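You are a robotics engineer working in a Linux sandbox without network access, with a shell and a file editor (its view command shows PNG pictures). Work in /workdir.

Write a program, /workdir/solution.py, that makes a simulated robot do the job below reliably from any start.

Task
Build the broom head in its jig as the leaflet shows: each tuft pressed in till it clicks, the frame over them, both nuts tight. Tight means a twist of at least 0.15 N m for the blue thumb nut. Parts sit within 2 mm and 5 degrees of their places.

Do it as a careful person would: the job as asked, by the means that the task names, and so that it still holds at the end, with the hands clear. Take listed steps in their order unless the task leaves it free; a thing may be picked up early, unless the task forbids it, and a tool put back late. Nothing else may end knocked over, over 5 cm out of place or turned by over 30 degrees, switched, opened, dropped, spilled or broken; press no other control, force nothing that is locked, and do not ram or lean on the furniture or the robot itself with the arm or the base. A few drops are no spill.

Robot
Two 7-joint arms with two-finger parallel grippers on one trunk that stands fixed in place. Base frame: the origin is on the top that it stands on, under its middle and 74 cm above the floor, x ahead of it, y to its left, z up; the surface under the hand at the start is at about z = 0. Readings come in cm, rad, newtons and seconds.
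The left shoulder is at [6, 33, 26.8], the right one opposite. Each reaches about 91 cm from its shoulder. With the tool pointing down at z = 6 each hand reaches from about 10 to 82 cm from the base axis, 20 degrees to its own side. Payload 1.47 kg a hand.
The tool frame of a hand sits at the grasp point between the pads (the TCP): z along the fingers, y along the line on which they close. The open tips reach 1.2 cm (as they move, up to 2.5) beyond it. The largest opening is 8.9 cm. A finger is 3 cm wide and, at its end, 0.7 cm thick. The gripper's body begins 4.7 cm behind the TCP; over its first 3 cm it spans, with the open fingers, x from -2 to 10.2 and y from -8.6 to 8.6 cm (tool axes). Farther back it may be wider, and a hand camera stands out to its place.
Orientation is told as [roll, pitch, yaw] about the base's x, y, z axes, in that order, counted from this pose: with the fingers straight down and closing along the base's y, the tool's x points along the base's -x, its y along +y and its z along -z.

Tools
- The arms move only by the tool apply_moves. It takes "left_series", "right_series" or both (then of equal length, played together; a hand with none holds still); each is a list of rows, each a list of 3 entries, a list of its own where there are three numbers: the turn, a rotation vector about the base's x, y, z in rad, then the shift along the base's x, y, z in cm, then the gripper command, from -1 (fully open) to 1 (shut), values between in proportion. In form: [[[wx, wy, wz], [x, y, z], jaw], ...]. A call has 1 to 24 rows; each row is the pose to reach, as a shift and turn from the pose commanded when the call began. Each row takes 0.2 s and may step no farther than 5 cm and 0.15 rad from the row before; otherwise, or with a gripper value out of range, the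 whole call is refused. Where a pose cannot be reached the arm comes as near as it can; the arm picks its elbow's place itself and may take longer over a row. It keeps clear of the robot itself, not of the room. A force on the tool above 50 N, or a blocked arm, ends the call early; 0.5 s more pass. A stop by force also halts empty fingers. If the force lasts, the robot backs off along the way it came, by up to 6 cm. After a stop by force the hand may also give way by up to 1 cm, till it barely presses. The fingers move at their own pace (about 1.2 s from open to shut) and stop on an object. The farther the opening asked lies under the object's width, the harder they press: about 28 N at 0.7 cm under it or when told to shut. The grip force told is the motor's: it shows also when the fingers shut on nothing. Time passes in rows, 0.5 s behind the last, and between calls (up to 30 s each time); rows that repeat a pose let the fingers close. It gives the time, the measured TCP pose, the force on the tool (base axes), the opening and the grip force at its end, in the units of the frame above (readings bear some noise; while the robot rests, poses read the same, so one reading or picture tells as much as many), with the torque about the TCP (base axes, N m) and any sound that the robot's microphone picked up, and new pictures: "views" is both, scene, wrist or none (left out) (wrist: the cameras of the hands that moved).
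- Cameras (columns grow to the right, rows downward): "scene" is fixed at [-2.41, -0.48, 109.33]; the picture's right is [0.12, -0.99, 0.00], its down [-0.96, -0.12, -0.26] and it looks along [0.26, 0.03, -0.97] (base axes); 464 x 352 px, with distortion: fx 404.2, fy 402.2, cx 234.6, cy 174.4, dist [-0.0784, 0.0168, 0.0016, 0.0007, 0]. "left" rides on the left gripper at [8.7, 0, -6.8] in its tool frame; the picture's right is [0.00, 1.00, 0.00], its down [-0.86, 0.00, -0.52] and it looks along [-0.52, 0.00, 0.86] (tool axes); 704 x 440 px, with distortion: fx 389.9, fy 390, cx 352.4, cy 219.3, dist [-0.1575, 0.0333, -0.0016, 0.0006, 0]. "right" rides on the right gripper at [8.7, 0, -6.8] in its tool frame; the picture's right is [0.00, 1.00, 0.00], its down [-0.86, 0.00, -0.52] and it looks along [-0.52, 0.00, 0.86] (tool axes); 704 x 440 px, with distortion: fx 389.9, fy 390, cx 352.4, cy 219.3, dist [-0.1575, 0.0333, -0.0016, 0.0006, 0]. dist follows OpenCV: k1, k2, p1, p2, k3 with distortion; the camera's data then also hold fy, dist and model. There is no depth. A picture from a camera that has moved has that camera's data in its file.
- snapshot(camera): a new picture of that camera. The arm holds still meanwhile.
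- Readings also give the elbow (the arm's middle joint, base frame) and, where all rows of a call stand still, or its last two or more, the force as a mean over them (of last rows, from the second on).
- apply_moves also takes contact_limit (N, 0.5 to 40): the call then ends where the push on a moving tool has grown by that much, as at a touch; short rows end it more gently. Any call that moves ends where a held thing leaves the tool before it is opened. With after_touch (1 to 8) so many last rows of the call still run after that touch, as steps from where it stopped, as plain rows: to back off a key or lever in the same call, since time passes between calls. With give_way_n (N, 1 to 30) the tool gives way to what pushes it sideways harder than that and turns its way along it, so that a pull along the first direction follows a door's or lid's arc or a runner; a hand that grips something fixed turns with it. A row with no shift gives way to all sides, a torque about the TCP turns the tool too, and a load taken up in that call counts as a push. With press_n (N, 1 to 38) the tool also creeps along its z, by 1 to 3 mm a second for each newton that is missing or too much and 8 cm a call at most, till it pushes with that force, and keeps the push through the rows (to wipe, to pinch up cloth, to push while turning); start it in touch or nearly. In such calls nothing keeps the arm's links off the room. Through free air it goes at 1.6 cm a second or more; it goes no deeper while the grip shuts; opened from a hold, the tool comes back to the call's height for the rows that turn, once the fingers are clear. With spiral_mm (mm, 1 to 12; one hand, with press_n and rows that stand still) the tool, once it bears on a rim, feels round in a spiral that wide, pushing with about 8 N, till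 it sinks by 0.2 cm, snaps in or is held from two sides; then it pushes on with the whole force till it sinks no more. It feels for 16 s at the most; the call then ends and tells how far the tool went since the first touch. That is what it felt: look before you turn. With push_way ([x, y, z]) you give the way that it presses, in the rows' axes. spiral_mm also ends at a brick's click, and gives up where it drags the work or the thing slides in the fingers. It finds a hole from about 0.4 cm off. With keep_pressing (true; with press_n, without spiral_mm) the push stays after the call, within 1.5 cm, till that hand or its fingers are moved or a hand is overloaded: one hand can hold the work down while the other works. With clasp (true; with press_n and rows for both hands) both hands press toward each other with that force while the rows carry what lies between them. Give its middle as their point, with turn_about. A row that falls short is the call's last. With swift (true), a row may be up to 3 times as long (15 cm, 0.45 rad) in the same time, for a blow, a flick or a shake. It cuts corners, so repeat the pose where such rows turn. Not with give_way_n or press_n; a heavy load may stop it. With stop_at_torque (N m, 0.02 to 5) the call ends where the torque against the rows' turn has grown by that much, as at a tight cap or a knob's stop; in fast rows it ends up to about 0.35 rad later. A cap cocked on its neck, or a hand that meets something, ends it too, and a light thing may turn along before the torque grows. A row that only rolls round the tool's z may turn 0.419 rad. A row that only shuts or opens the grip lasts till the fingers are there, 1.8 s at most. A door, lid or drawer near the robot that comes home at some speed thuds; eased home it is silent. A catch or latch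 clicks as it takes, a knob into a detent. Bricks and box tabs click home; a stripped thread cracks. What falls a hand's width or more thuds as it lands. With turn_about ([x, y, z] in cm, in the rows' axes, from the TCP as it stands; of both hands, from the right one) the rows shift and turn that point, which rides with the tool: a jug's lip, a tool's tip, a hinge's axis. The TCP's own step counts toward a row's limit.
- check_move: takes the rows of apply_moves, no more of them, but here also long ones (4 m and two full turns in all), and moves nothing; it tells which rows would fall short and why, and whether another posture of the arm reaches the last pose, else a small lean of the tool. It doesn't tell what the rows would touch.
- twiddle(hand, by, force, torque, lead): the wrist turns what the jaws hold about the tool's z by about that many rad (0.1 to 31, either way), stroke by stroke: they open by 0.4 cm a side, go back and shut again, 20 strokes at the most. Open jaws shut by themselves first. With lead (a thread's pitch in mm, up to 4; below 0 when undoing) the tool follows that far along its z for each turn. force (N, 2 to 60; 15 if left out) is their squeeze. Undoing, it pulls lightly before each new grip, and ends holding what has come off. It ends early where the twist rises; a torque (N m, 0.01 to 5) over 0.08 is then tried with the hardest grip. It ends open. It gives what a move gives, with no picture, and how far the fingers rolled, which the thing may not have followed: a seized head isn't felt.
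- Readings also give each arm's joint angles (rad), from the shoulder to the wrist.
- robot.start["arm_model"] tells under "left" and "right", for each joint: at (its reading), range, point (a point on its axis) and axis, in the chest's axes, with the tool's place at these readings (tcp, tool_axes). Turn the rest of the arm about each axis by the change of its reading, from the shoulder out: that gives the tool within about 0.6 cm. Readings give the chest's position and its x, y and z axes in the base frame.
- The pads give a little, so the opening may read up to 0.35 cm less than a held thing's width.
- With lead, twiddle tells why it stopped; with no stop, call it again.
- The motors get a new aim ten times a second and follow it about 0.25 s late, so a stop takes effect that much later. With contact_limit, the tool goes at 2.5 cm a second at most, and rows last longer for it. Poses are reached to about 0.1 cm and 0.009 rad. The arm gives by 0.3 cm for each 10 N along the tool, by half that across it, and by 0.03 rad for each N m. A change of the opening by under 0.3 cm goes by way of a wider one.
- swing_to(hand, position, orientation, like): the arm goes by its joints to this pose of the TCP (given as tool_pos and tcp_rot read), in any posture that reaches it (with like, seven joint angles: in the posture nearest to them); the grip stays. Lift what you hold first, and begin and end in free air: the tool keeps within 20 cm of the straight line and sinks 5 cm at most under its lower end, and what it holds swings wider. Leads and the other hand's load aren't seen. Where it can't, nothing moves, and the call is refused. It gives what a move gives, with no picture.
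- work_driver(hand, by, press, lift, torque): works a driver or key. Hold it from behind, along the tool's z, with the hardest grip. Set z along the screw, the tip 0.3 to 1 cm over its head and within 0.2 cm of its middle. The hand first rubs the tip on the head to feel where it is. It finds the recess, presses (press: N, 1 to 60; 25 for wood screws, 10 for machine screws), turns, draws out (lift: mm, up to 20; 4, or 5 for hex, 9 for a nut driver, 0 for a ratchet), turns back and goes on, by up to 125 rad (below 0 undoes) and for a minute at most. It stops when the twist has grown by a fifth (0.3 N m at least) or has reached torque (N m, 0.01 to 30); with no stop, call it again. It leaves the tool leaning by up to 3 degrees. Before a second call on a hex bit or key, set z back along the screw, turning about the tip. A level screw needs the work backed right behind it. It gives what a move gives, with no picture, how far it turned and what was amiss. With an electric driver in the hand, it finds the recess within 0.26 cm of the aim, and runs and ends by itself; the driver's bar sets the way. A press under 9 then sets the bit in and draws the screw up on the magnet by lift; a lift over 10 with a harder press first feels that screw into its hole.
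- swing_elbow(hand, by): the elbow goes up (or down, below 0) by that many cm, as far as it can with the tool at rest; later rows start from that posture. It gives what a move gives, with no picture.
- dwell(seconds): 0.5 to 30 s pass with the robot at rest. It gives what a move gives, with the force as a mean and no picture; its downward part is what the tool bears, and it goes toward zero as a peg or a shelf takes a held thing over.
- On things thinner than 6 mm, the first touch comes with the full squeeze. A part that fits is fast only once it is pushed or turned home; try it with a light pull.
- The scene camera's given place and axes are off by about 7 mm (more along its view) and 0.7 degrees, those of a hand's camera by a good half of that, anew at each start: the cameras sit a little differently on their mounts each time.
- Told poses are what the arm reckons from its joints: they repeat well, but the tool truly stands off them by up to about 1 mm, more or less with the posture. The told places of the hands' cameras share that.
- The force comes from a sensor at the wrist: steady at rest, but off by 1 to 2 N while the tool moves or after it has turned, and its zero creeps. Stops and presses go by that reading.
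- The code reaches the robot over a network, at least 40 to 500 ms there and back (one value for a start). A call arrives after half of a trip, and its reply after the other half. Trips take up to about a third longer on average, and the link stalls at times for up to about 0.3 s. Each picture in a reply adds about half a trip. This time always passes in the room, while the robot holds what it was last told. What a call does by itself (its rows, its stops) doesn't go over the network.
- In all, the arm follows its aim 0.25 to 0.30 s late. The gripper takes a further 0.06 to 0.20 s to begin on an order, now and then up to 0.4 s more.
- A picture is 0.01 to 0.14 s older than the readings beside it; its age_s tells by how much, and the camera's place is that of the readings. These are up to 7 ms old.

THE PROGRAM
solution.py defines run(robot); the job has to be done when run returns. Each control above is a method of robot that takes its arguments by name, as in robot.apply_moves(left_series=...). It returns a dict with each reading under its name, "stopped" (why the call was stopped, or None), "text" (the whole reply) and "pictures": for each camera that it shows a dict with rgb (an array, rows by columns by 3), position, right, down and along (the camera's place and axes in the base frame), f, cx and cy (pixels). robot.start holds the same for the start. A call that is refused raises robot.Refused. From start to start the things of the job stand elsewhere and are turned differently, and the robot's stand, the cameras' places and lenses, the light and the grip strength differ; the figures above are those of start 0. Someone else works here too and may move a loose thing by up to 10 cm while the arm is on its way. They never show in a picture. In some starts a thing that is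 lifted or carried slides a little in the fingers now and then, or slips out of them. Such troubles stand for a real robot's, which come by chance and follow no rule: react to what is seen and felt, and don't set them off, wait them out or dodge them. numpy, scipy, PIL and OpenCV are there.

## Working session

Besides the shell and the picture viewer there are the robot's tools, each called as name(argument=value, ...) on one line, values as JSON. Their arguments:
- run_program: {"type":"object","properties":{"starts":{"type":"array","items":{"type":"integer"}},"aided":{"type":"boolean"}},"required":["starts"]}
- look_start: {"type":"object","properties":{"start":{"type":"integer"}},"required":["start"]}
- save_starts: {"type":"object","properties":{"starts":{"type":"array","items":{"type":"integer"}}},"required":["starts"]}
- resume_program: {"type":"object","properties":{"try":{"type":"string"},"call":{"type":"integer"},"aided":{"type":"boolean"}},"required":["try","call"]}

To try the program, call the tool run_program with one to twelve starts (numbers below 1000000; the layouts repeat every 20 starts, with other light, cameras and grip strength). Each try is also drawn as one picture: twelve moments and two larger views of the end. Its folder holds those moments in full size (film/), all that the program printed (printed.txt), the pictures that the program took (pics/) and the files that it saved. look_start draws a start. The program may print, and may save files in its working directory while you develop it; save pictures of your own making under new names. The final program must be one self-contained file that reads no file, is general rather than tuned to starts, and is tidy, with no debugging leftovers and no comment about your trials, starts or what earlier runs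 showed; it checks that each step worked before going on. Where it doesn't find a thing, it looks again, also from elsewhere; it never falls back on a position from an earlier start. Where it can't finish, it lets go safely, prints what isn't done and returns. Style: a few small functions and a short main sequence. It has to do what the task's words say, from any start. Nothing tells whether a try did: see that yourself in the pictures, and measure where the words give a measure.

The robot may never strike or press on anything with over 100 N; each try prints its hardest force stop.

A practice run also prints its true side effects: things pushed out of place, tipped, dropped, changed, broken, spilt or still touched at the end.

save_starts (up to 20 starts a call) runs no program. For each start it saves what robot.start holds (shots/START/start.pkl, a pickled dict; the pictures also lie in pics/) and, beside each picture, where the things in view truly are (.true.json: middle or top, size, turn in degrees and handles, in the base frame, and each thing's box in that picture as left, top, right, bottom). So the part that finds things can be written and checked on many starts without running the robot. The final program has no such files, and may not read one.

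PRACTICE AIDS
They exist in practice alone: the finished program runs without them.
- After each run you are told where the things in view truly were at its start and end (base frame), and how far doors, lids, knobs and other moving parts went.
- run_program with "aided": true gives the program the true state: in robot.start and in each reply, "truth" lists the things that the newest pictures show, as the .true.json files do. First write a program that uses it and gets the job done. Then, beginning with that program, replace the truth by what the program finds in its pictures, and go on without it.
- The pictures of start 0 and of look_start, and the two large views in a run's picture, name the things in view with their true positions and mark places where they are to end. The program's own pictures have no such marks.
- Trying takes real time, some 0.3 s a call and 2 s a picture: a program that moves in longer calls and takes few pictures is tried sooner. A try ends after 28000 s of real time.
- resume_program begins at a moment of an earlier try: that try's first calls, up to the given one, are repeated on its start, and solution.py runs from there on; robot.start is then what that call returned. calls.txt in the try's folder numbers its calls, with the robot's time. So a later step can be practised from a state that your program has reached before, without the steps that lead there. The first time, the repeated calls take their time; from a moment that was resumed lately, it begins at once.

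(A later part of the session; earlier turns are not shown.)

```bash
cd /workdir && wc -l src/*.py
```

```text
   91 src/p1_geometry.py
  113 src/p2a_shapes.py
  142 src/p2b_vision.py
  126 src/p2c_search.py
  111 src/p3_arm.py
  143 src/p4_bench.py
  147 src/p5_plan.py
   89 src/p6_handling.py
  131 src/p7_task.py
 1093 total
```

```bash
cd /workdir && cat src/p1*.py src/p2a*.py src/p2b*.py
```

```text
"""Builds the broom head in its jig: eight tufts, the clamp frame and two thumb nuts.

Lengths are in cm, angles in rad. A pose is a 4 x 4 matrix, in the base frame unless told otherwise.
"""
from contextlib import suppress
from dataclasses import dataclass, replace
from functools import cache
from itertools import islice, product

import cv2
import numpy as np
from scipy import ndimage
from scipy.optimize import least_squares
from scipy.spatial.transform import Rotation

QUARTER = np.pi / 2
UP = np.array([0.0, 0.0, 1.0])
FINGERS_DOWN = np.diag([-1.0, 1.0, -1.0, 1.0])
FULL_OPENING = 8.9
TRAVEL_Z = 27.0     # a carried tuft clears the seated ones, and the wrist stays under the shelf


class Trouble(Exception):
    """A step did not work."""


# ---------------------------------------------------------------- geometry

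def shift(x=0.0, y=0.0, z=0.0):
    pose = np.eye(4)
    pose[:3, 3] = x, y, z
    return pose


def turn(x=0.0, y=0.0, z=0.0):
    pose = np.eye(4)
    pose[:3, :3] = cv2.Rodrigues(np.array([x, y, z], float))[0]
    return pose


def inverse(pose):
    return np.linalg.inv(pose)


def moved(pose, points):
    return np.asarray(points) @ pose[:3, :3].T + pose[:3, 3]


def nudge(step):
    """The pose made of a shift and a rotation vector."""
    return shift(*step[:3]) @ turn(*step[3:])


def offset(start, end):
    """The shift and the rotation vector from one pose to another, in base axes."""
    return end[:3, 3] - start[:3, 3], Rotation.from_matrix(end[:3, :3] @ start[:3, :3].T).as_rotvec()


def near(one, other, distance, angle):
    gap, twist = offset(one, other)
    return np.linalg.norm(gap) <= distance and np.linalg.norm(twist) <= angle


def lean(axis):
    """The rotation vector that tips the vertical onto this axis."""
    cross = np.cross(UP, axis)
    sine = np.linalg.norm(cross)
    return cross / max(sine, 1e-9) * np.arctan2(sine, axis[2])


def heading(pose):
    return np.arctan2(-pose[0, 1], pose[1, 1])


def turned(pose, twist):
    """The pose after a turn on the spot, about base axes."""
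    return shift(*pose[:3, 3]) @ turn(*twist) @ shift(*-pose[:3, 3]) @ pose


def upright(pose):
    return turned(pose, -lean(pose[:3, 2]))


def raised(pose, height=TRAVEL_Z):
    return shift(z=max(0, height - pose[2, 3])) @ pose


def tool_at(x, y, z, yaw):
    return shift(x, y, z) @ turn(z=yaw) @ FINGERS_DOWN



# ---------------------------------------------------------------- shapes

def lattice(low, high, spacing):
    axes = [np.linspace(a, b, int(np.ceil((b - a) / spacing)) + 1) for a, b in zip(low, high)]
    return np.stack(np.meshgrid(*axes, indexing="ij"), -1).reshape(-1, 3)


def box(*spans):
    """The corners of a box; a single number spans from minus to plus that much."""
    return np.array(list(product(*[(-s, s) if np.isscalar(s) else s for s in spans])), float)


def drum(radius, *heights):
    angles = np.arange(16) * np.pi / 8
    return np.array([[radius * np.cos(a), radius * np.sin(a), z] for a in angles for z in heights])


def twins(solid):
    return [solid, solid * [1, -1, 1]]


class Shape:
    """Convex solids, each given by its corners. Flat things show best by their top faces and the holes in them."""

    def __init__(self, name, colour, solids, faces=None, holes=()):
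        self.name, self.colour, self.solids = name, colour, solids
        self.faces, self.holes = faces or solids, holes
        self.corners = np.vstack(solids)

    def distance(self, points):
        """How far the points lie outside the boxes round the solids; below 0 inside."""
        nearest = np.inf
        for solid in self.solids:
            beyond = np.maximum(solid.min(0) - points, points - solid.max(0))
            nearest = np.minimum(nearest, np.linalg.norm(beyond.clip(0), axis=-1) + beyond.max(-1).clip(None, 0))
        return nearest


@dataclass(eq=False)
class Thing:
    shape: Shape
    pose: np.ndarray

    @property
    def place(self):
        return self.pose[:3, 3]

    @property
    def corners(self):
        return moved(self.pose, self.shape.corners)

    @property
    def bottom(self):
        return self.corners[:, 2].min()

    def distance(self, points):
        return self.shape.distance(moved(inverse(self.pose), points))


SOCKETS = 2.6 * (np.arange(8) - 3.5)
STUDS = (14.2, -14.2)
BLOCK_TOP, PAD_TOP, STUD_TOP, BOARD_TOP = 7.9, 8.2, 11.1, 0.9
FRAME_REST = 3.4    # the height of the frame's middle where it waits on the jig

TUFT_FOOT = [box(0.79, 0.79, (-4.3, -3.3)), box(1.18, 1.88, (-3.3, -3.0)), box(0.88, 0.88, (-3.0, -1.8))]
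BRISTLES = np.vstack([box(0.76, 0.76, (-1.8,)), box(1.06, 1.18, (4.2,))])
YELLOW_TUFT, BLACK_TUFT = (Shape(colour + " tuft", colour, TUFT_FOOT + [box(1.12, 1.25, (-1.8, 4.3))], TUFT_FOOT + [BRISTLES])
                           for colour in ("yellow", "black"))
NUT = Shape("thumb nut", "blue", [drum(1.2, -1, 0.94)], holes=[drum(0.4, 1), drum(0.4, -1)])
FRAME = Shape("clamp frame", "white",
              [box(rail, 15.6, 0.6) for rail in ((1.45, 2.3), (-2.3, -1.45))] + twins(box(2.3, (10.5, 15.6), 0.6)),
              [box(2.32, 15.6, (0.55,))], [box(1.41, 10.45, (0.47,))])
BLOCK = Shape("broom block", "red", [box(2.5, 15.8, (6.2, BLOCK_TOP))] + twins(box(2.5, (10.6, 15.8), (6.2, PAD_TOP))),
              [box(2.53, 10.7, (BLOCK_TOP,))] + twins(box(2.5, (10.7, 15.7), (PAD_TOP,))),
              [box(0.84, 0.84, (BLOCK_TOP - 0.1,)) + [0, y, 0] for y in SOCKETS])
HOLDERS = Shape("tuft board", "black", [box(1.3, 1.3, (BOARD_TOP, 1.9)) + [x, y, 0] for x in (-1.5, 5.5) for y in (-4, 4)]
                + [box((-7.8, -7.2), 0.3, (BOARD_TOP, 1.9))])
BOARD = Shape("tuft board", None, [box(10.5, 8.5, (0, BOARD_TOP))])
LEAFLET_FOOT = Shape("leaflet", "white", [box((0, 2), 21, (0, 1))])
LEAFLET = Shape("leaflet", None, [box((0.53 * z, 19.5), 21, (0, z + 2)) for z in range(0, 26, 2)])
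JIG = Shape("jig", None, [box((-14, 6), 16.5, (0, 1.6)), box(1.6, 1.6, (0, 6.2))]
            + twins(box((-12.7, -6.3), (11.4, 12.6), (0, FRAME_REST - 0.6)))
            + twins(box(3.5, (10.7, 16.5), (0, 6.8))) + twins(box(0.4, (13.8, 14.6), (0, STUD_TOP))))
BENCH_TOP = Shape("bench top", None, [box(200, 200, (-9, 0))])
# The walls with the shelf, and the washing tub, as they lie round the jig.
WALLS = Shape("walls", None, [box((34, 60), 200, 200), box(200, (-90, -69), 200), box((1, 60), 200, (65, 200))])
TUB = Shape("washing tub", "blue", [box((-12.5, 13.5), (48.5, 77.5), (0, 7))])
# The camera post, with the berth that a forearm has to give it, and the feet of the two arms.
ROBOT = Shape("robot", None, [box((-9, 5), 5, (0, 30)), box((-9, 8.5), 8.5, (30, 100))]
              + twins(box((1, 11), (28, 38), (0, 34))) + twins(box((-0.5, 12.5), (26.5, 39.5), (0, 1.5))))
RESTING_HAND = Shape("resting hand", None, [box(10, 10, (-34, 2))])


def fingertip(opening):
    """How far the fingers reach beyond the TCP."""
    return np.interp(opening, [3.2, 5, 7, FULL_OPENING], [2.4, 2.2, 1.8, 1.2])


def fingers(opening):
    finger = [box(1.6, (0, 0.7), (-4, 0)), box(0.9, (0, 1.5), (-5, -0.8)), box(0.9, (0, 2.6), (-5.5, -4.1))]
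    return Shape("fingers", None, [twin for part in finger for twin in twins(part + [0, opening / 2, fingertip(opening)])])


@cache
def hand_points(opening):
    """Points that fill the gripper with its links, camera and wrist, in the tool frame."""
    body = [box(3.2, 5.8, (-8, -4.4)), box(4.4, 5.8, (-16, -8)), box(5, 5, (-30, -16)),
            box((3, 11.8), 2.6, (-10.5, -5.6)), box((-6, -4), 2.5, (-13.6, -9))]
    links = twins(box(1.2, (4, opening / 2 + 3.4), (-5, -2.6))) + twins(box(1, (5, opening / 3 + 5.9), (-10, -4)))
    low_tips = [solid + [0, 0, fingertip(opening - 2) - fingertip(opening)] for solid in fingers(opening).solids]
    return np.vstack([lattice(solid.min(0), solid.max(0), spacing)
                      for solids, spacing in ((low_tips, 0.8), (links, 1.5), (body, 2.5)) for solid in solids])

# ---------------------------------------------------------------- vision

# Each colour with the mix of red, green and blue in which it stands out from its surroundings.
TINTS = {"yellow": (0, 1, -1.4), "black": (-1, 0, 0), "blue": (-1, 0, 0.85), "white": (0, 0, 1), "red": (1.2, -0.9, 0)}
CELL = 0.5
ON_THE_LEVEL = np.array([2, 2, 0, 0, 0, 0.4])
ANY_WAY = np.array([2, 2, 2, 0.4, 0.4, 0.4])
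IN_THE_HAND = np.array([0.15, 0.2, 0.12, 0.005, 0.02, 0.01])
MOUNT_PLAY = np.array([0.4, 0.4, 0.4, 0.008, 0.008, 0.008])


def split_colours(rgb):
    """For each colour, how surely each pixel has it, from 0 to 1."""
    r, g, b = np.moveaxis(rgb + 0.04, 2, 0)
    margins = {"yellow": np.minimum((g - 1.4 * b) / r - 0.25, 1.1 - g / r),
               "black": np.min([0.31 - r + 0.45 * b, 0.6 - b, 0.08 - g + r], 0),
               "blue": np.minimum(0.77 - r / b, b - 0.25),
               "white": np.minimum(0.24 - abs(b / r - 1), g - 0.55),
               "red": np.minimum((r + b - 2 * g) / r - 0.27, 0.8 - b / r)}
    return {colour: np.clip(0.5 + 7 * margin, 0, 1) for colour, margin in margins.items()}


def sample(image, pixels, outside=0):
    return cv2.remap(image, pixels.astype(np.float32), None, cv2.INTER_LINEAR, borderValue=outside)


class View:
    """A picture from a hand camera."""

    def __init__(self, arm, picture):
        self.picture, self.mount = picture, arm.mount
        self.told = shift(*picture["position"])
        self.told[:3, :3] = np.transpose([picture["right"], picture["down"], picture["along"]])
        rgb = cv2.GaussianBlur(picture["rgb"].astype(np.float32), (0, 0), 0.8)
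        self.rgb = rgb / np.float32(np.percentile(rgb[..., 0], 75))
        self.colours = split_colours(self.rgb)
        self.fingers = self.cover([Thing(fingers(arm.width), arm.pose)], margin=7)

    def local(self, points):
        return moved(inverse(self.told @ self.mount.pose), points)

    def project(self, points):
        local = self.local(points)
        x, y = np.moveaxis(local[..., :2] / local[..., 2:].clip(0.5), -1, 0)
        k1, k2, p1, p2, _ = self.picture["dist"]
        square = np.minimum(x * x + y * y, 2.5)
        gain = 1 + square * (k1 + k2 * square) + 2 * (p1 * y + p2 * x)
        return np.stack([(x * gain + p2 * square) * self.picture["f"] + self.picture["cx"],
                         (y * gain + p1 * square) * self.picture["fy"] + self.picture["cy"]], -1)

    def shows(self, place, things):
        """Whether the place is in the picture, and not behind the fingers or one of the things."""
        sight = np.linspace(place, self.told[:3, 3], 40)[2:]
        return (sample(self.fingers, self.project([[place]]), outside=1).item() == 0
                and all(thing.distance(sight).min() > 0 for thing in things))

    def contour(self, corners):
        """Points round the outline of a convex solid, clockwise in the picture."""
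        local = self.local(corners)
        flat = (local[:, :2] / local[:, 2:].clip(0.5)).astype(np.float32)
        ring = corners[cv2.convexHull(flat, returnPoints=False)[:, 0]]
        sides = np.roll(ring, -1, 0) - ring
        counts = (np.linalg.norm(sides, axis=1) / 0.35).astype(int) + 1
        shares = np.concatenate([np.arange(count) / count for count in counts])
        return ring.repeat(counts, 0) + sides.repeat(counts, 0) * shares[:, None]

    def fill(self, rings):
        mask = np.zeros(self.rgb.shape[:2], np.uint8)
        for ring in rings:
            cv2.fillPoly(mask, [np.round(self.project(ring).clip(-5000, 5000)).astype(np.int32)], 1)
        return mask

    def cover(self, things, margin):
        """1 where the things show in the picture, or within so many pixels of them."""
        rings = [self.contour(moved(thing.pose, solid)) for thing in things for solid in thing.shape.solids]
        return cv2.dilate(self.fill(rings), np.ones((2 * margin + 1,) * 2))

    def edges(self, thing, reach, hidden):
        """Points of the thing's visible outline, their outward directions and where the picture has that edge."""
        faces = [self.contour(moved(thing.pose, face)) for face in thing.shape.faces]
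        eye = moved(inverse(thing.pose), self.told[:3, 3])
        rings = faces + [self.contour(moved(thing.pose, hole))[::-1] for hole in thing.shape.holes
                         if eye[2] * np.sign(hole[0, 2]) > 0.3 * np.linalg.norm(eye)]
        starts, ends = np.vstack(rings), np.vstack([np.roll(ring, -1, 0) for ring in rings])
        outward = (self.project(ends) - self.project(starts)) @ [[0, -1], [1, 0]]
        outward /= np.linalg.norm(outward, axis=1, keepdims=True) + 1e-9
        points = (starts + ends) / 2
        steps = np.arange(-reach - 3, reach + 4)
        lines = self.project(points)[:, None] + steps[:, None] * outward[:, None]
        inner = sample(self.fill(faces), lines[:, steps == 2])[:, 0] > 0.5
        inner[sum(map(len, faces)):] = False
        shown = ~inner & ~sample(hidden, lines[:, abs(steps) <= 3], outside=1).any(1)

        tint = sample(self.rgb, lines) @ TINTS[thing.shape.colour]
        own = sample(self.colours[thing.shape.colour], lines)
        if thing.shape is NUT:      # its flanks look black under a light from above
            own = np.maximum(own, sample(self.colours["black"], lines) / 2)
        fall = -np.gradient(tint, axis=1)
        before, here, after = fall[:, 2:-4], fall[:, 3:-3], fall[:, 4:-2]
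        strength = here * (here > before) * (here >= after) * own[:, :-6] * (1 - 0.6 * own[:, 6:])
        best = np.arange(len(points)), (strength / (1 + (steps[3:-3] / reach) ** 2)).argmax(1)
        miss = best[1] - reach + (after - before)[best] / (2 * (2 * here - before - after)[best]).clip(1e-6)
        miss[strength[best] < 0.012] = np.nan
        return moved(inverse(thing.pose), points[shown]), outward[shown], miss[shown]


def refine(freedom, views, covers=(), reaches=(12, 8, 5, 3, 2), pivot=None):
    """Moves things, and camera mounts, till the outlines lie on the edges in the views.

    freedom tells for each how far it may well be off, along and about the base's or the pivot's axes.
    Returns the share of the outline that then matches.
    """
    hidden = [np.maximum(view.fingers, view.cover(covers, margin=3)) for view in views]
    guesses = {thing: thing.pose for thing in freedom}
    spread = np.concatenate(list(freedom.values()))

    def put(steps):
        for (thing, guess), step in zip(guesses.items(), (steps * spread).reshape(-1, 6)):
            axes = shift(*guess[:3, 3]) if pivot is None else pivot
            thing.pose = axes @ nudge(step) @ inverse(axes) @ guess

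    def outline(steps):
        put(steps)
        return np.concatenate([(view.project(moved(thing.pose, points)) * outward).sum(1)
                               for view, thing, points, outward, _ in edges])

    steps = np.zeros(len(spread))
    for reach in reaches:
        edges = [(view, thing, *view.edges(thing, reach, mask))
                 for view, mask in zip(views, hidden) for thing in freedom if thing.shape]
        miss = np.concatenate([edge[-1] for edge in edges])
        found, miss = np.isfinite(miss), np.nan_to_num(miss)
        level = outline(steps)
        slopes = np.transpose([(outline(steps + tick) - level) * 1e3 for tick in np.eye(len(steps)) / 1e3])
        change = 0 * steps
        for _ in range(6):
            weighted = slopes.T * found / (1 + (3 * (miss - slopes @ change) / reach) ** 2) ** 2
            change = np.linalg.solve(weighted @ slopes + 4 * np.eye(len(steps)), weighted @ miss - 4 * steps)
        steps = steps + change
        put(steps)
    return (found * np.exp(-2 * ((miss - slopes @ change) / reach) ** 2)).sum() / (len(miss) + 5)
```

```bash
cd /workdir && cat src/p2c*.py src/p3*.py src/p4*.py
```

```text
def spins(count, span=np.pi):
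    return [turn(z=span * k / count) for k in range(count)]


def attitudes(shape):
    """How a part may rest: the turns to try, the height of its middle where known, and turns that look alike."""
    if shape is NUT:
        return [(spins(1), None, spins(1) + [spin @ turn(y=QUARTER) for spin in spins(4)])]
    if shape is FRAME:
        return [(spins(60), FRAME_REST, spins(1)),
                ([spin @ turn(x=tip) for spin in spins(48) for tip in np.arange(-6, 7) * 0.07], None,
                 [turn(y=roll) for roll in np.arange(4) * QUARTER / 2])]
    return [(spins(6), 4.7, spins(4)),
            ([spin @ turn(y=tip) @ roll for spin in spins(24, 2 * np.pi) for tip in (0.7, 1, 1.3, 1.6, 1.9) for roll in spins(2)],
             None, [flip @ roll for flip in (turn(), turn(y=np.pi)) for roll in spins(4)])]


def come_to_rest(part):
    """Rounds a fitted pose: right side up where both sides are alike, and flat where it all but is."""
    if part.shape in (NUT, FRAME) and part.pose[2, 2] < 0:
        part.pose = part.pose @ turn(y=np.pi)
    if part.shape is NUT:
        part.pose = part.pose @ turn(z=np.arctan2(part.pose[2, 1], part.pose[2, 0]))
    flat = Thing(part.shape, upright(part.pose))
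    if abs(flat.corners - part.corners).max() < 0.3:
        part.pose = flat.pose
        for support in (0, BOARD_TOP, FRAME_REST - 0.6):
            if abs(part.bottom - support) < 0.35:
                part.pose = shift(z=support - part.bottom) @ part.pose
    return part


class Search:
    """Finds things in a set of views, from the places over the bench on whose colour the views agree."""

    def __init__(self, views, low, high):
        self.views, self.known = views, []
        self.log = []
        self.places = np.moveaxis(np.mgrid[low[0]:high[0]:CELL, low[1]:high[1]:CELL, CELL / 2:17:CELL], 0, -1)
        self.share, seen = dict.fromkeys(TINTS, 0), 0.5
        for view in views:
            pixels = view.project(self.places.reshape(len(self.places), -1, 3))
            seen = seen + sample(1 - view.fingers, pixels)
            for colour, mask in view.colours.items():
                self.share[colour] += sample(mask * (1 - view.fingers), pixels)
        self.share = {colour: (hits / seen).reshape(self.places.shape[:3]) for colour, hits in self.share.items()}

    def blank(self, thing, margin, colours=None):
        for colour in colours or [thing.shape.colour]:
            cells = np.nonzero(self.share[colour] > 0.2)
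            self.share[colour][cells] *= thing.distance(self.places[cells]) > margin

    def note(self, thing):
        """Takes the thing as known: nothing else can be where it is."""
        self.known.append(thing)
        self.blank(thing, 0.2, TINTS)
        return thing

    def match(self, shape, turns, height=None):
        """The shape in the pose in which it covers most of its colour and has least of it round about."""
        probes = np.random.default_rng(0).uniform(shape.corners.min(0) - [1.5, 1.5, 0],
                                                  shape.corners.max(0) + [1.5, 1.5, 0], (3000, 3))
        gaps = shape.distance(probes)
        probes = np.vstack([probes[gaps.argmin()], probes[gaps < -0.15][:59], probes[abs(gaps - 1) < 0.3][:40]])
        weights = np.repeat([1 / 60, -1 / 40], [60, 40])

        share = self.share[shape.colour]
        contrast = share - 0.7 * ndimage.uniform_filter(share, 13)
        if height is not None:
            contrast[abs(self.places[..., 2] - probes[0, 2] - height) > CELL / 2] = -1
        likely = np.unravel_index(np.argpartition(-contrast, 3000, axis=None)[:3000], share.shape)
        padded = np.pad(share, [(0, 40), (0, 0), (0, 20)])
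        strides = np.array(padded.strides) // padded.itemsize
        seeds, levels = strides @ likely, self.places[likely][:, 2]
        scores = np.zeros((len(turns), len(seeds)))
        for score, way in zip(scores, turns):
            cells = np.rint(moved(way, probes - probes[0]) / CELL).astype(int) @ strides
            above_bench = levels + moved(way, shape.corners - probes[0])[:, 2].min() > -CELL
            score[above_bench] = padded.take(seeds[above_bench, None] + cells, mode="clip") @ weights
        way, seed = np.unravel_index(scores.argmax(), scores.shape)
        pose = shift(*self.places[likely][seed]) @ turns[way] @ shift(*-probes[0])
        pose[2, 3] = pose[2, 3] if height is None else height
        self.score = scores.max()
        return Thing(shape, pose)

    def fixture(self, shape, height=0.0):
        return self.match(shape, [turn(z=yaw) for yaw in np.arange(-0.5, 0.51, 0.025)], height)

    def fit(self, guess, lookalikes):
        """The best fit to the edges from the guess and from poses that look like it, and how good it is."""
        views = [view for view in self.views if view.shows(guess.place, [] if guess.shape is FRAME else self.known)]
        if len(views) < 2:
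            return guess, 0
        rivals = [Thing(guess.shape, guess.pose @ other) for other in lookalikes]
        fits = [refine({rival: ANY_WAY}, views, reaches=(8, 8, 6, 4, 3)) for rival in rivals]
        best = rivals[np.argmax(fits)]
        fit = refine({best: ANY_WAY}, views, reaches=(4, 3, 2, 2)) * len(views) / (len(views) + 1)
        afloat = best.bottom > 2.2 and min(thing.distance(best.corners).min() for thing in self.known) > 1
        taken = best.shape is not FRAME and any(thing.distance(best.place) < 0 for thing in self.known)
        return come_to_rest(best), 0 if afloat or taken or best.bottom < -0.5 else fit

    def parts(self, shape, count):
        """Up to so many parts of this shape: first the standing ones, then those that lie."""
        found, unsure = [], []
        for turns, height, lookalikes in attitudes(shape):
            whole = self.share[shape.colour].copy()
            for _ in range(count - len(found) + 6):
                if len(found) == count:
                    return found
                guess = self.match(shape, turns, height)
                part, fit = self.fit(guess, lookalikes)
                self.log.append((part, fit, self.score, height))
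                self.blank(guess, 0.7)
                if fit > 0.5:
                    found.append(self.note(part))
                elif fit > 0.3:
                    unsure.append((fit, part))
            self.share[shape.colour] = whole
            for part in found:
                self.blank(part, 1.2)
        for _, part in sorted(unsure, key=lambda pair: -pair[0]):
            if len(found) < count and all(other.distance(part.place) > 0.5 for other in found):
                found.append(self.note(part))
        return found

# ---------------------------------------------------------------- arms

class Arm:
    """One arm with its gripper and hand camera."""

    def __init__(self, robot, name):
        self.robot, self.name = robot, name
        self.side = 1 if name == "left" else -1
        self.model = robot.start["arm_model"][name]
        self.chest = shift(*robot.start["chest position"])
        self.shoulder = moved(self.chest, self.model["point"][0])
        self.rest = tool_at(35, 38 * self.side, TRAVEL_Z, 1.9 * self.side)
        self.mount = Thing(None, np.eye(4))     # how the camera sits off its told place
        self.opening = FULL_OPENING
        self.clicks = 0
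        self.read(robot.start)

    @property
    def resting(self):
        return near(self.pose, self.rest, 3, 0.1)

    def read(self, reply):
        roll, pitch, yaw = reply[self.name + "_tcp_rot"]
        self.pose = (shift(*reply[self.name + "_tool_pos"])
                     @ turn(z=yaw) @ turn(y=pitch) @ turn(x=roll) @ FINGERS_DOWN)
        self.force = np.array(reply[self.name + "_force"])
        self.twist = reply[self.name + "_ft_torque"][2]
        self.width = reply[self.name + "_grip_width"]
        self.joints = np.array(reply[self.name + "_joint angles"])
        self.clicks += (reply.get("heard") or "").count("snap")
        self.stopped = reply["stopped"] or ""

    def order(self, control, **arguments):
        """Runs one of the robot's controls. False if it stopped early."""
        try:
            self.read(control(**arguments))
        except self.robot.Refused as refusal:
            raise Trouble(f"the {self.name} arm refused a move: {refusal}") from None
        return not self.stopped

    def chain(self, joints):
        """The tool's pose and the places of the joints at these joint angles."""
        pose, places = self.chest, []
        for angle, point, axis in zip(joints - self.model["at"], self.model["point"], self.model["axis"]):
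            pose = pose @ shift(*point) @ turn(*angle * np.array(axis)) @ shift(*-np.array(point))
            places.append(moved(pose, point))
        tool = shift(*self.model["tcp"])
        tool[:3, :3] = np.transpose(self.model["tool_axes"])
        return pose @ tool, np.array(places)

    def posture(self, goal):
        """The joint angles that come nearest to the goal with the elbow upright."""
        def miss(six):
            gap, twist = offset(self.chain(np.insert(six, 2, 0))[0], goal)
            return np.r_[gap, 20 * twist]

        out = moved(goal, [0, 0, -25]) - self.shoulder
        bearing = np.arctan2(out[1], out[0])
        roll = self.side * (heading(goal) - bearing) % (2 * np.pi) - np.pi
        low, high = np.delete(self.model["range"], 2, 0).T + [[0.05], [-0.05]]
        guess = np.clip([-self.side * bearing, -0.2, 2.2, 0, 1.1, roll], low, high)
        return np.insert(least_squares(miss, guess, bounds=(low, high), max_nfev=25).x, 2, 0)

    def play(self, poses, **options):
        """Runs through the poses, one a row. False if the robot stopped early."""
        jaw = 1 - 2 * self.opening / FULL_OPENING
        for first in range(0, len(poses), 24):
            steps = [offset(self.pose, pose) for pose in poses[first:first + 24]]
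            options[self.name + "_series"] = [[twist.tolist(), gap.tolist(), jaw] for gap, twist in steps]
            if not self.order(self.robot.apply_moves, views="none", **options):
                return False
        return True

    def line(self, goal, step=4.0, angle=0.13):
        gap, twist = offset(self.pose, goal)
        count = int(max(np.linalg.norm(gap) / step, np.linalg.norm(twist) / angle)) + 1
        return [shift(*gap * share) @ turned(self.pose, twist * share) for share in np.arange(1, count + 1) / count]

    def slide(self, goal, step=4.0, **options):
        if not self.play(self.line(goal, step), **options):
            raise Trouble(f"the {self.name} hand was {self.stopped}")

    def settle(self, goal):
        for _ in range(3):
            if not near(self.pose, goal, 0.025, 0.003):
                self.slide(goal, step=1.0)

    def travel(self, goal, height=TRAVEL_Z):
        """Goes up, over and down to the goal."""
        if abs(self.pose[2, 3] - height) > 2:
            self.slide(shift(z=height - self.pose[2, 3]) @ self.pose)
        over = raised(goal, height)
        angles = Rotation.from_matrix((over @ FINGERS_DOWN)[:3, :3]).as_euler("xyz")
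        if self.order(self.robot.swing_to, hand=self.name, position=over[:3, 3].tolist(),
                      orientation=angles.tolist(), like=self.posture(over).tolist()):
            self.slide(goal, step=2.5)
        if self.stopped or not near(self.pose, goal, 0.6, 0.04):
            raise Trouble(f"the {self.name} hand did not get there. {self.stopped}")

    def touch_down(self, depth, force, step=0.1):
        """Sinks slowly by so much, or till it bears on something with that force."""
        self.play(self.line(shift(z=-depth) @ self.pose, step), contact_limit=force)

    def grip(self, opening):
        self.opening = opening
        self.play([self.pose])

    def look(self):
        self.play([self.pose])
        return View(self, self.robot.snapshot(camera=self.name)["pictures"][self.name])


# ---------------------------------------------------------------- the bench

# Where a hand looks from: x and y from the block, and the yaw in degrees; mirrored for the right hand.
LOOKOUTS = [(-14, 0, 0), (-4, -6, 90), (5, 0, 180), (-4, 10, 270), (4, 42, 255), (8, 30, 180), (-2, 22, 100), (-8, 26, 45)]
KIT = {FRAME: 1, YELLOW_TUFT: 4, BLACK_TUFT: 4, NUT: 2}


class Bench:
    """The two arms and all that they have seen."""

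    def __init__(self, robot):
        self.arms = [Arm(robot, "left"), Arm(robot, "right")]
        self.block = None
        self.room = [Thing(ROBOT, np.eye(4)), Thing(BENCH_TOP, np.eye(4))]
        self.fixtures, self.loose = [], []
        self.mounted = []       # with poses in the block's frame
        self.views, self.surveys = [], 0
        self.grasp, self.tried = None, []

    def on_block(self, seat):
        return Thing(seat.shape, self.block.pose @ seat.pose)

    def is_at(self, part, seat, height):
        """Whether the part is right over its seat, and no higher than this."""
        gap = part.place - self.on_block(seat).place
        return np.linalg.norm(gap[:2]) < 0.6 and -1 < gap[2] < height

    def things(self):
        head = [self.block, Thing(JIG, self.block.pose), *map(self.on_block, self.mounted)]
        return self.room + head + self.fixtures + self.loose

    def clear_hands(self):
        """Sends both hands to rest; one that finds the other in its way gets a second turn."""
        for arm in self.arms * 2:
            if not arm.resting:
                with suppress(Trouble):
                    arm.travel(arm.rest)

    def bring(self, arm, goal, height=TRAVEL_Z):
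        for other in self.arms:
            if other is not arm and not other.resting:
                other.travel(other.rest)
        arm.travel(goal, height)

    def reaches(self, arm, goal):
        """Whether the arm gets down to the goal with its links clear of the room and of the other arm."""
        wrist = moved(goal, [0, 0, -25]) - arm.shoulder
        if np.linalg.norm(wrist) < 19 or np.linalg.norm(wrist[:2]) > 66:
            return False
        blocks = self.room + [Thing(RESTING_HAND, other.rest) for other in self.arms if other is not arm]
        for pose in goal, raised(goal):
            reached, joints = arm.chain(arm.posture(pose))
            forearm = np.vstack([joints[2:], np.linspace(joints[3], joints[4], 8)])
            if not near(reached, pose, 0.05, 0.005) or min(thing.distance(forearm).min() for thing in blocks) < 6.5:
                return False
        return True

    def look_round(self, arm, lookouts):
        views = []
        for x, y, yaw in lookouts:
            goal = tool_at(*self.block.place[:2] + [x, arm.side * y], TRAVEL_Z + 1, arm.side * np.radians(yaw))
            if self.reaches(arm, goal):
                self.bring(arm, goal)
                arm.opening = FULL_OPENING
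                views.append(arm.look())
        return views

    def find_block(self):
        for arm, y in product(self.arms, (2, 20)):
            with suppress(Trouble):
                self.bring(arm, tool_at(26, arm.side * y, TRAVEL_Z, 0))
                view = arm.look()
                block = Search([view], (10, -45), (65, 45)).fixture(BLOCK)
                if refine({block: ON_THE_LEVEL + 0.02}, [view], reaches=(20, 14, 10, 8)) > 0.3:
                    return Thing(BLOCK, shift(*block.place[:2]))
        raise Trouble("the broom block is nowhere to be seen")

    def track_head(self, views, held=()):
        """Brings the head's place up to date, by the block or, once that is covered, by the frame."""
        head = list(map(self.on_block, self.mounted))
        marker = next((thing for thing in head if thing.shape is FRAME), Thing(BLOCK, self.block.pose))
        seat = inverse(self.block.pose) @ marker.pose
        covers = [*held, *(thing for thing in head if thing is not marker)]
        if refine({marker: ON_THE_LEVEL / 8}, views, covers, reaches=(12, 8, 5, 3, 3)) < 0.3:
            raise Trouble("the broom head is not where it was")
        self.block.pose = marker.pose @ inverse(seat)

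    def calibrate(self, search):
        """Finds the empty block and, from how it and the frame show from all sides, how the cameras sit."""
        self.block = search.fixture(BLOCK)
        freedom = {self.block: ON_THE_LEVEL, search.fixture(FRAME, FRAME_REST): ON_THE_LEVEL}
        freedom.update({arm.mount: MOUNT_PLAY for arm in self.arms})
        if refine(freedom, self.views, reaches=(20, 14, 10, 6, 4, 3, 2)) < 0.3:
            raise Trouble("the broom block does not show clearly")

    def place_room(self):
        """Takes the walls' places from the jig's, and gives each hand a resting place between them."""
        self.room[2:] = Thing(WALLS, self.block.pose), Thing(TUB, self.block.pose)
        for arm in self.arms:
            out = np.clip(arm.side * self.block.place[1] + 55, 38, 58)
            arm.rest = tool_at(50 - 0.4 * out, arm.side * out, TRAVEL_Z, 2 * arm.side)

    def part_at(self, seat, views):
        """The part that the views show on or just over the seat, or None."""
        place = self.on_block(seat)
        others = [self.on_block(other) for other in self.mounted if other is not seat]
        covers = others if seat.shape is FRAME else [thing for thing in others if thing.shape is seat.shape]
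        views = [view for view in views if seat.shape is FRAME or view.shows(place.place, others)]
        part = Thing(seat.shape, shift(z=0.4) @ place.pose)
        if views and refine({part: ANY_WAY}, views, covers) > 0.4 and self.is_at(part, seat, 3):
            return come_to_rest(part)
        return None

    def survey(self, seat):
        """Looks the bench over with both hands, each time from other places, and finds all that is on it."""
        if self.block is None:
            self.block = self.find_block()
            self.place_room()
        elsewhere = np.array([2, 5, 30]) * (0, 1, -1, 2)[self.surveys % 4]
        self.surveys += 1
        self.views = [view for arm in self.arms for view in self.look_round(arm, LOOKOUTS + elsewhere)]
        area = (0, self.block.place[1] - 69), self.block.place[:2] + [34, 62]
        if self.mounted:
            self.track_head(self.views)
        else:
            self.calibrate(Search(self.views, *area))
            self.place_room()

        search, self.fixtures = Search(self.views, *area), []
        self.loose = list(filter(None, [self.part_at(seat, self.views)]))
        for thing in self.things():
            search.note(thing)
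        search.blank(Thing(ROBOT, np.eye(4)), 2.5, TINTS)
        search.blank(Thing(TUB, self.block.pose @ np.diag([1, 1, 3, 1])), 1.2)
        self.fixtures.append(search.note(Thing(LEAFLET, search.fixture(LEAFLET_FOOT).pose)))
        for _ in range(2):
            holders = search.fixture(HOLDERS)
            refine({holders: ON_THE_LEVEL}, self.views, reaches=(6, 4, 2))
            self.fixtures += [search.note(holders), Thing(BOARD, holders.pose)]
        for shape, count in KIT.items():
            self.loose += search.parts(shape, count - sum(part.shape is shape for part in self.mounted + self.loose))
```

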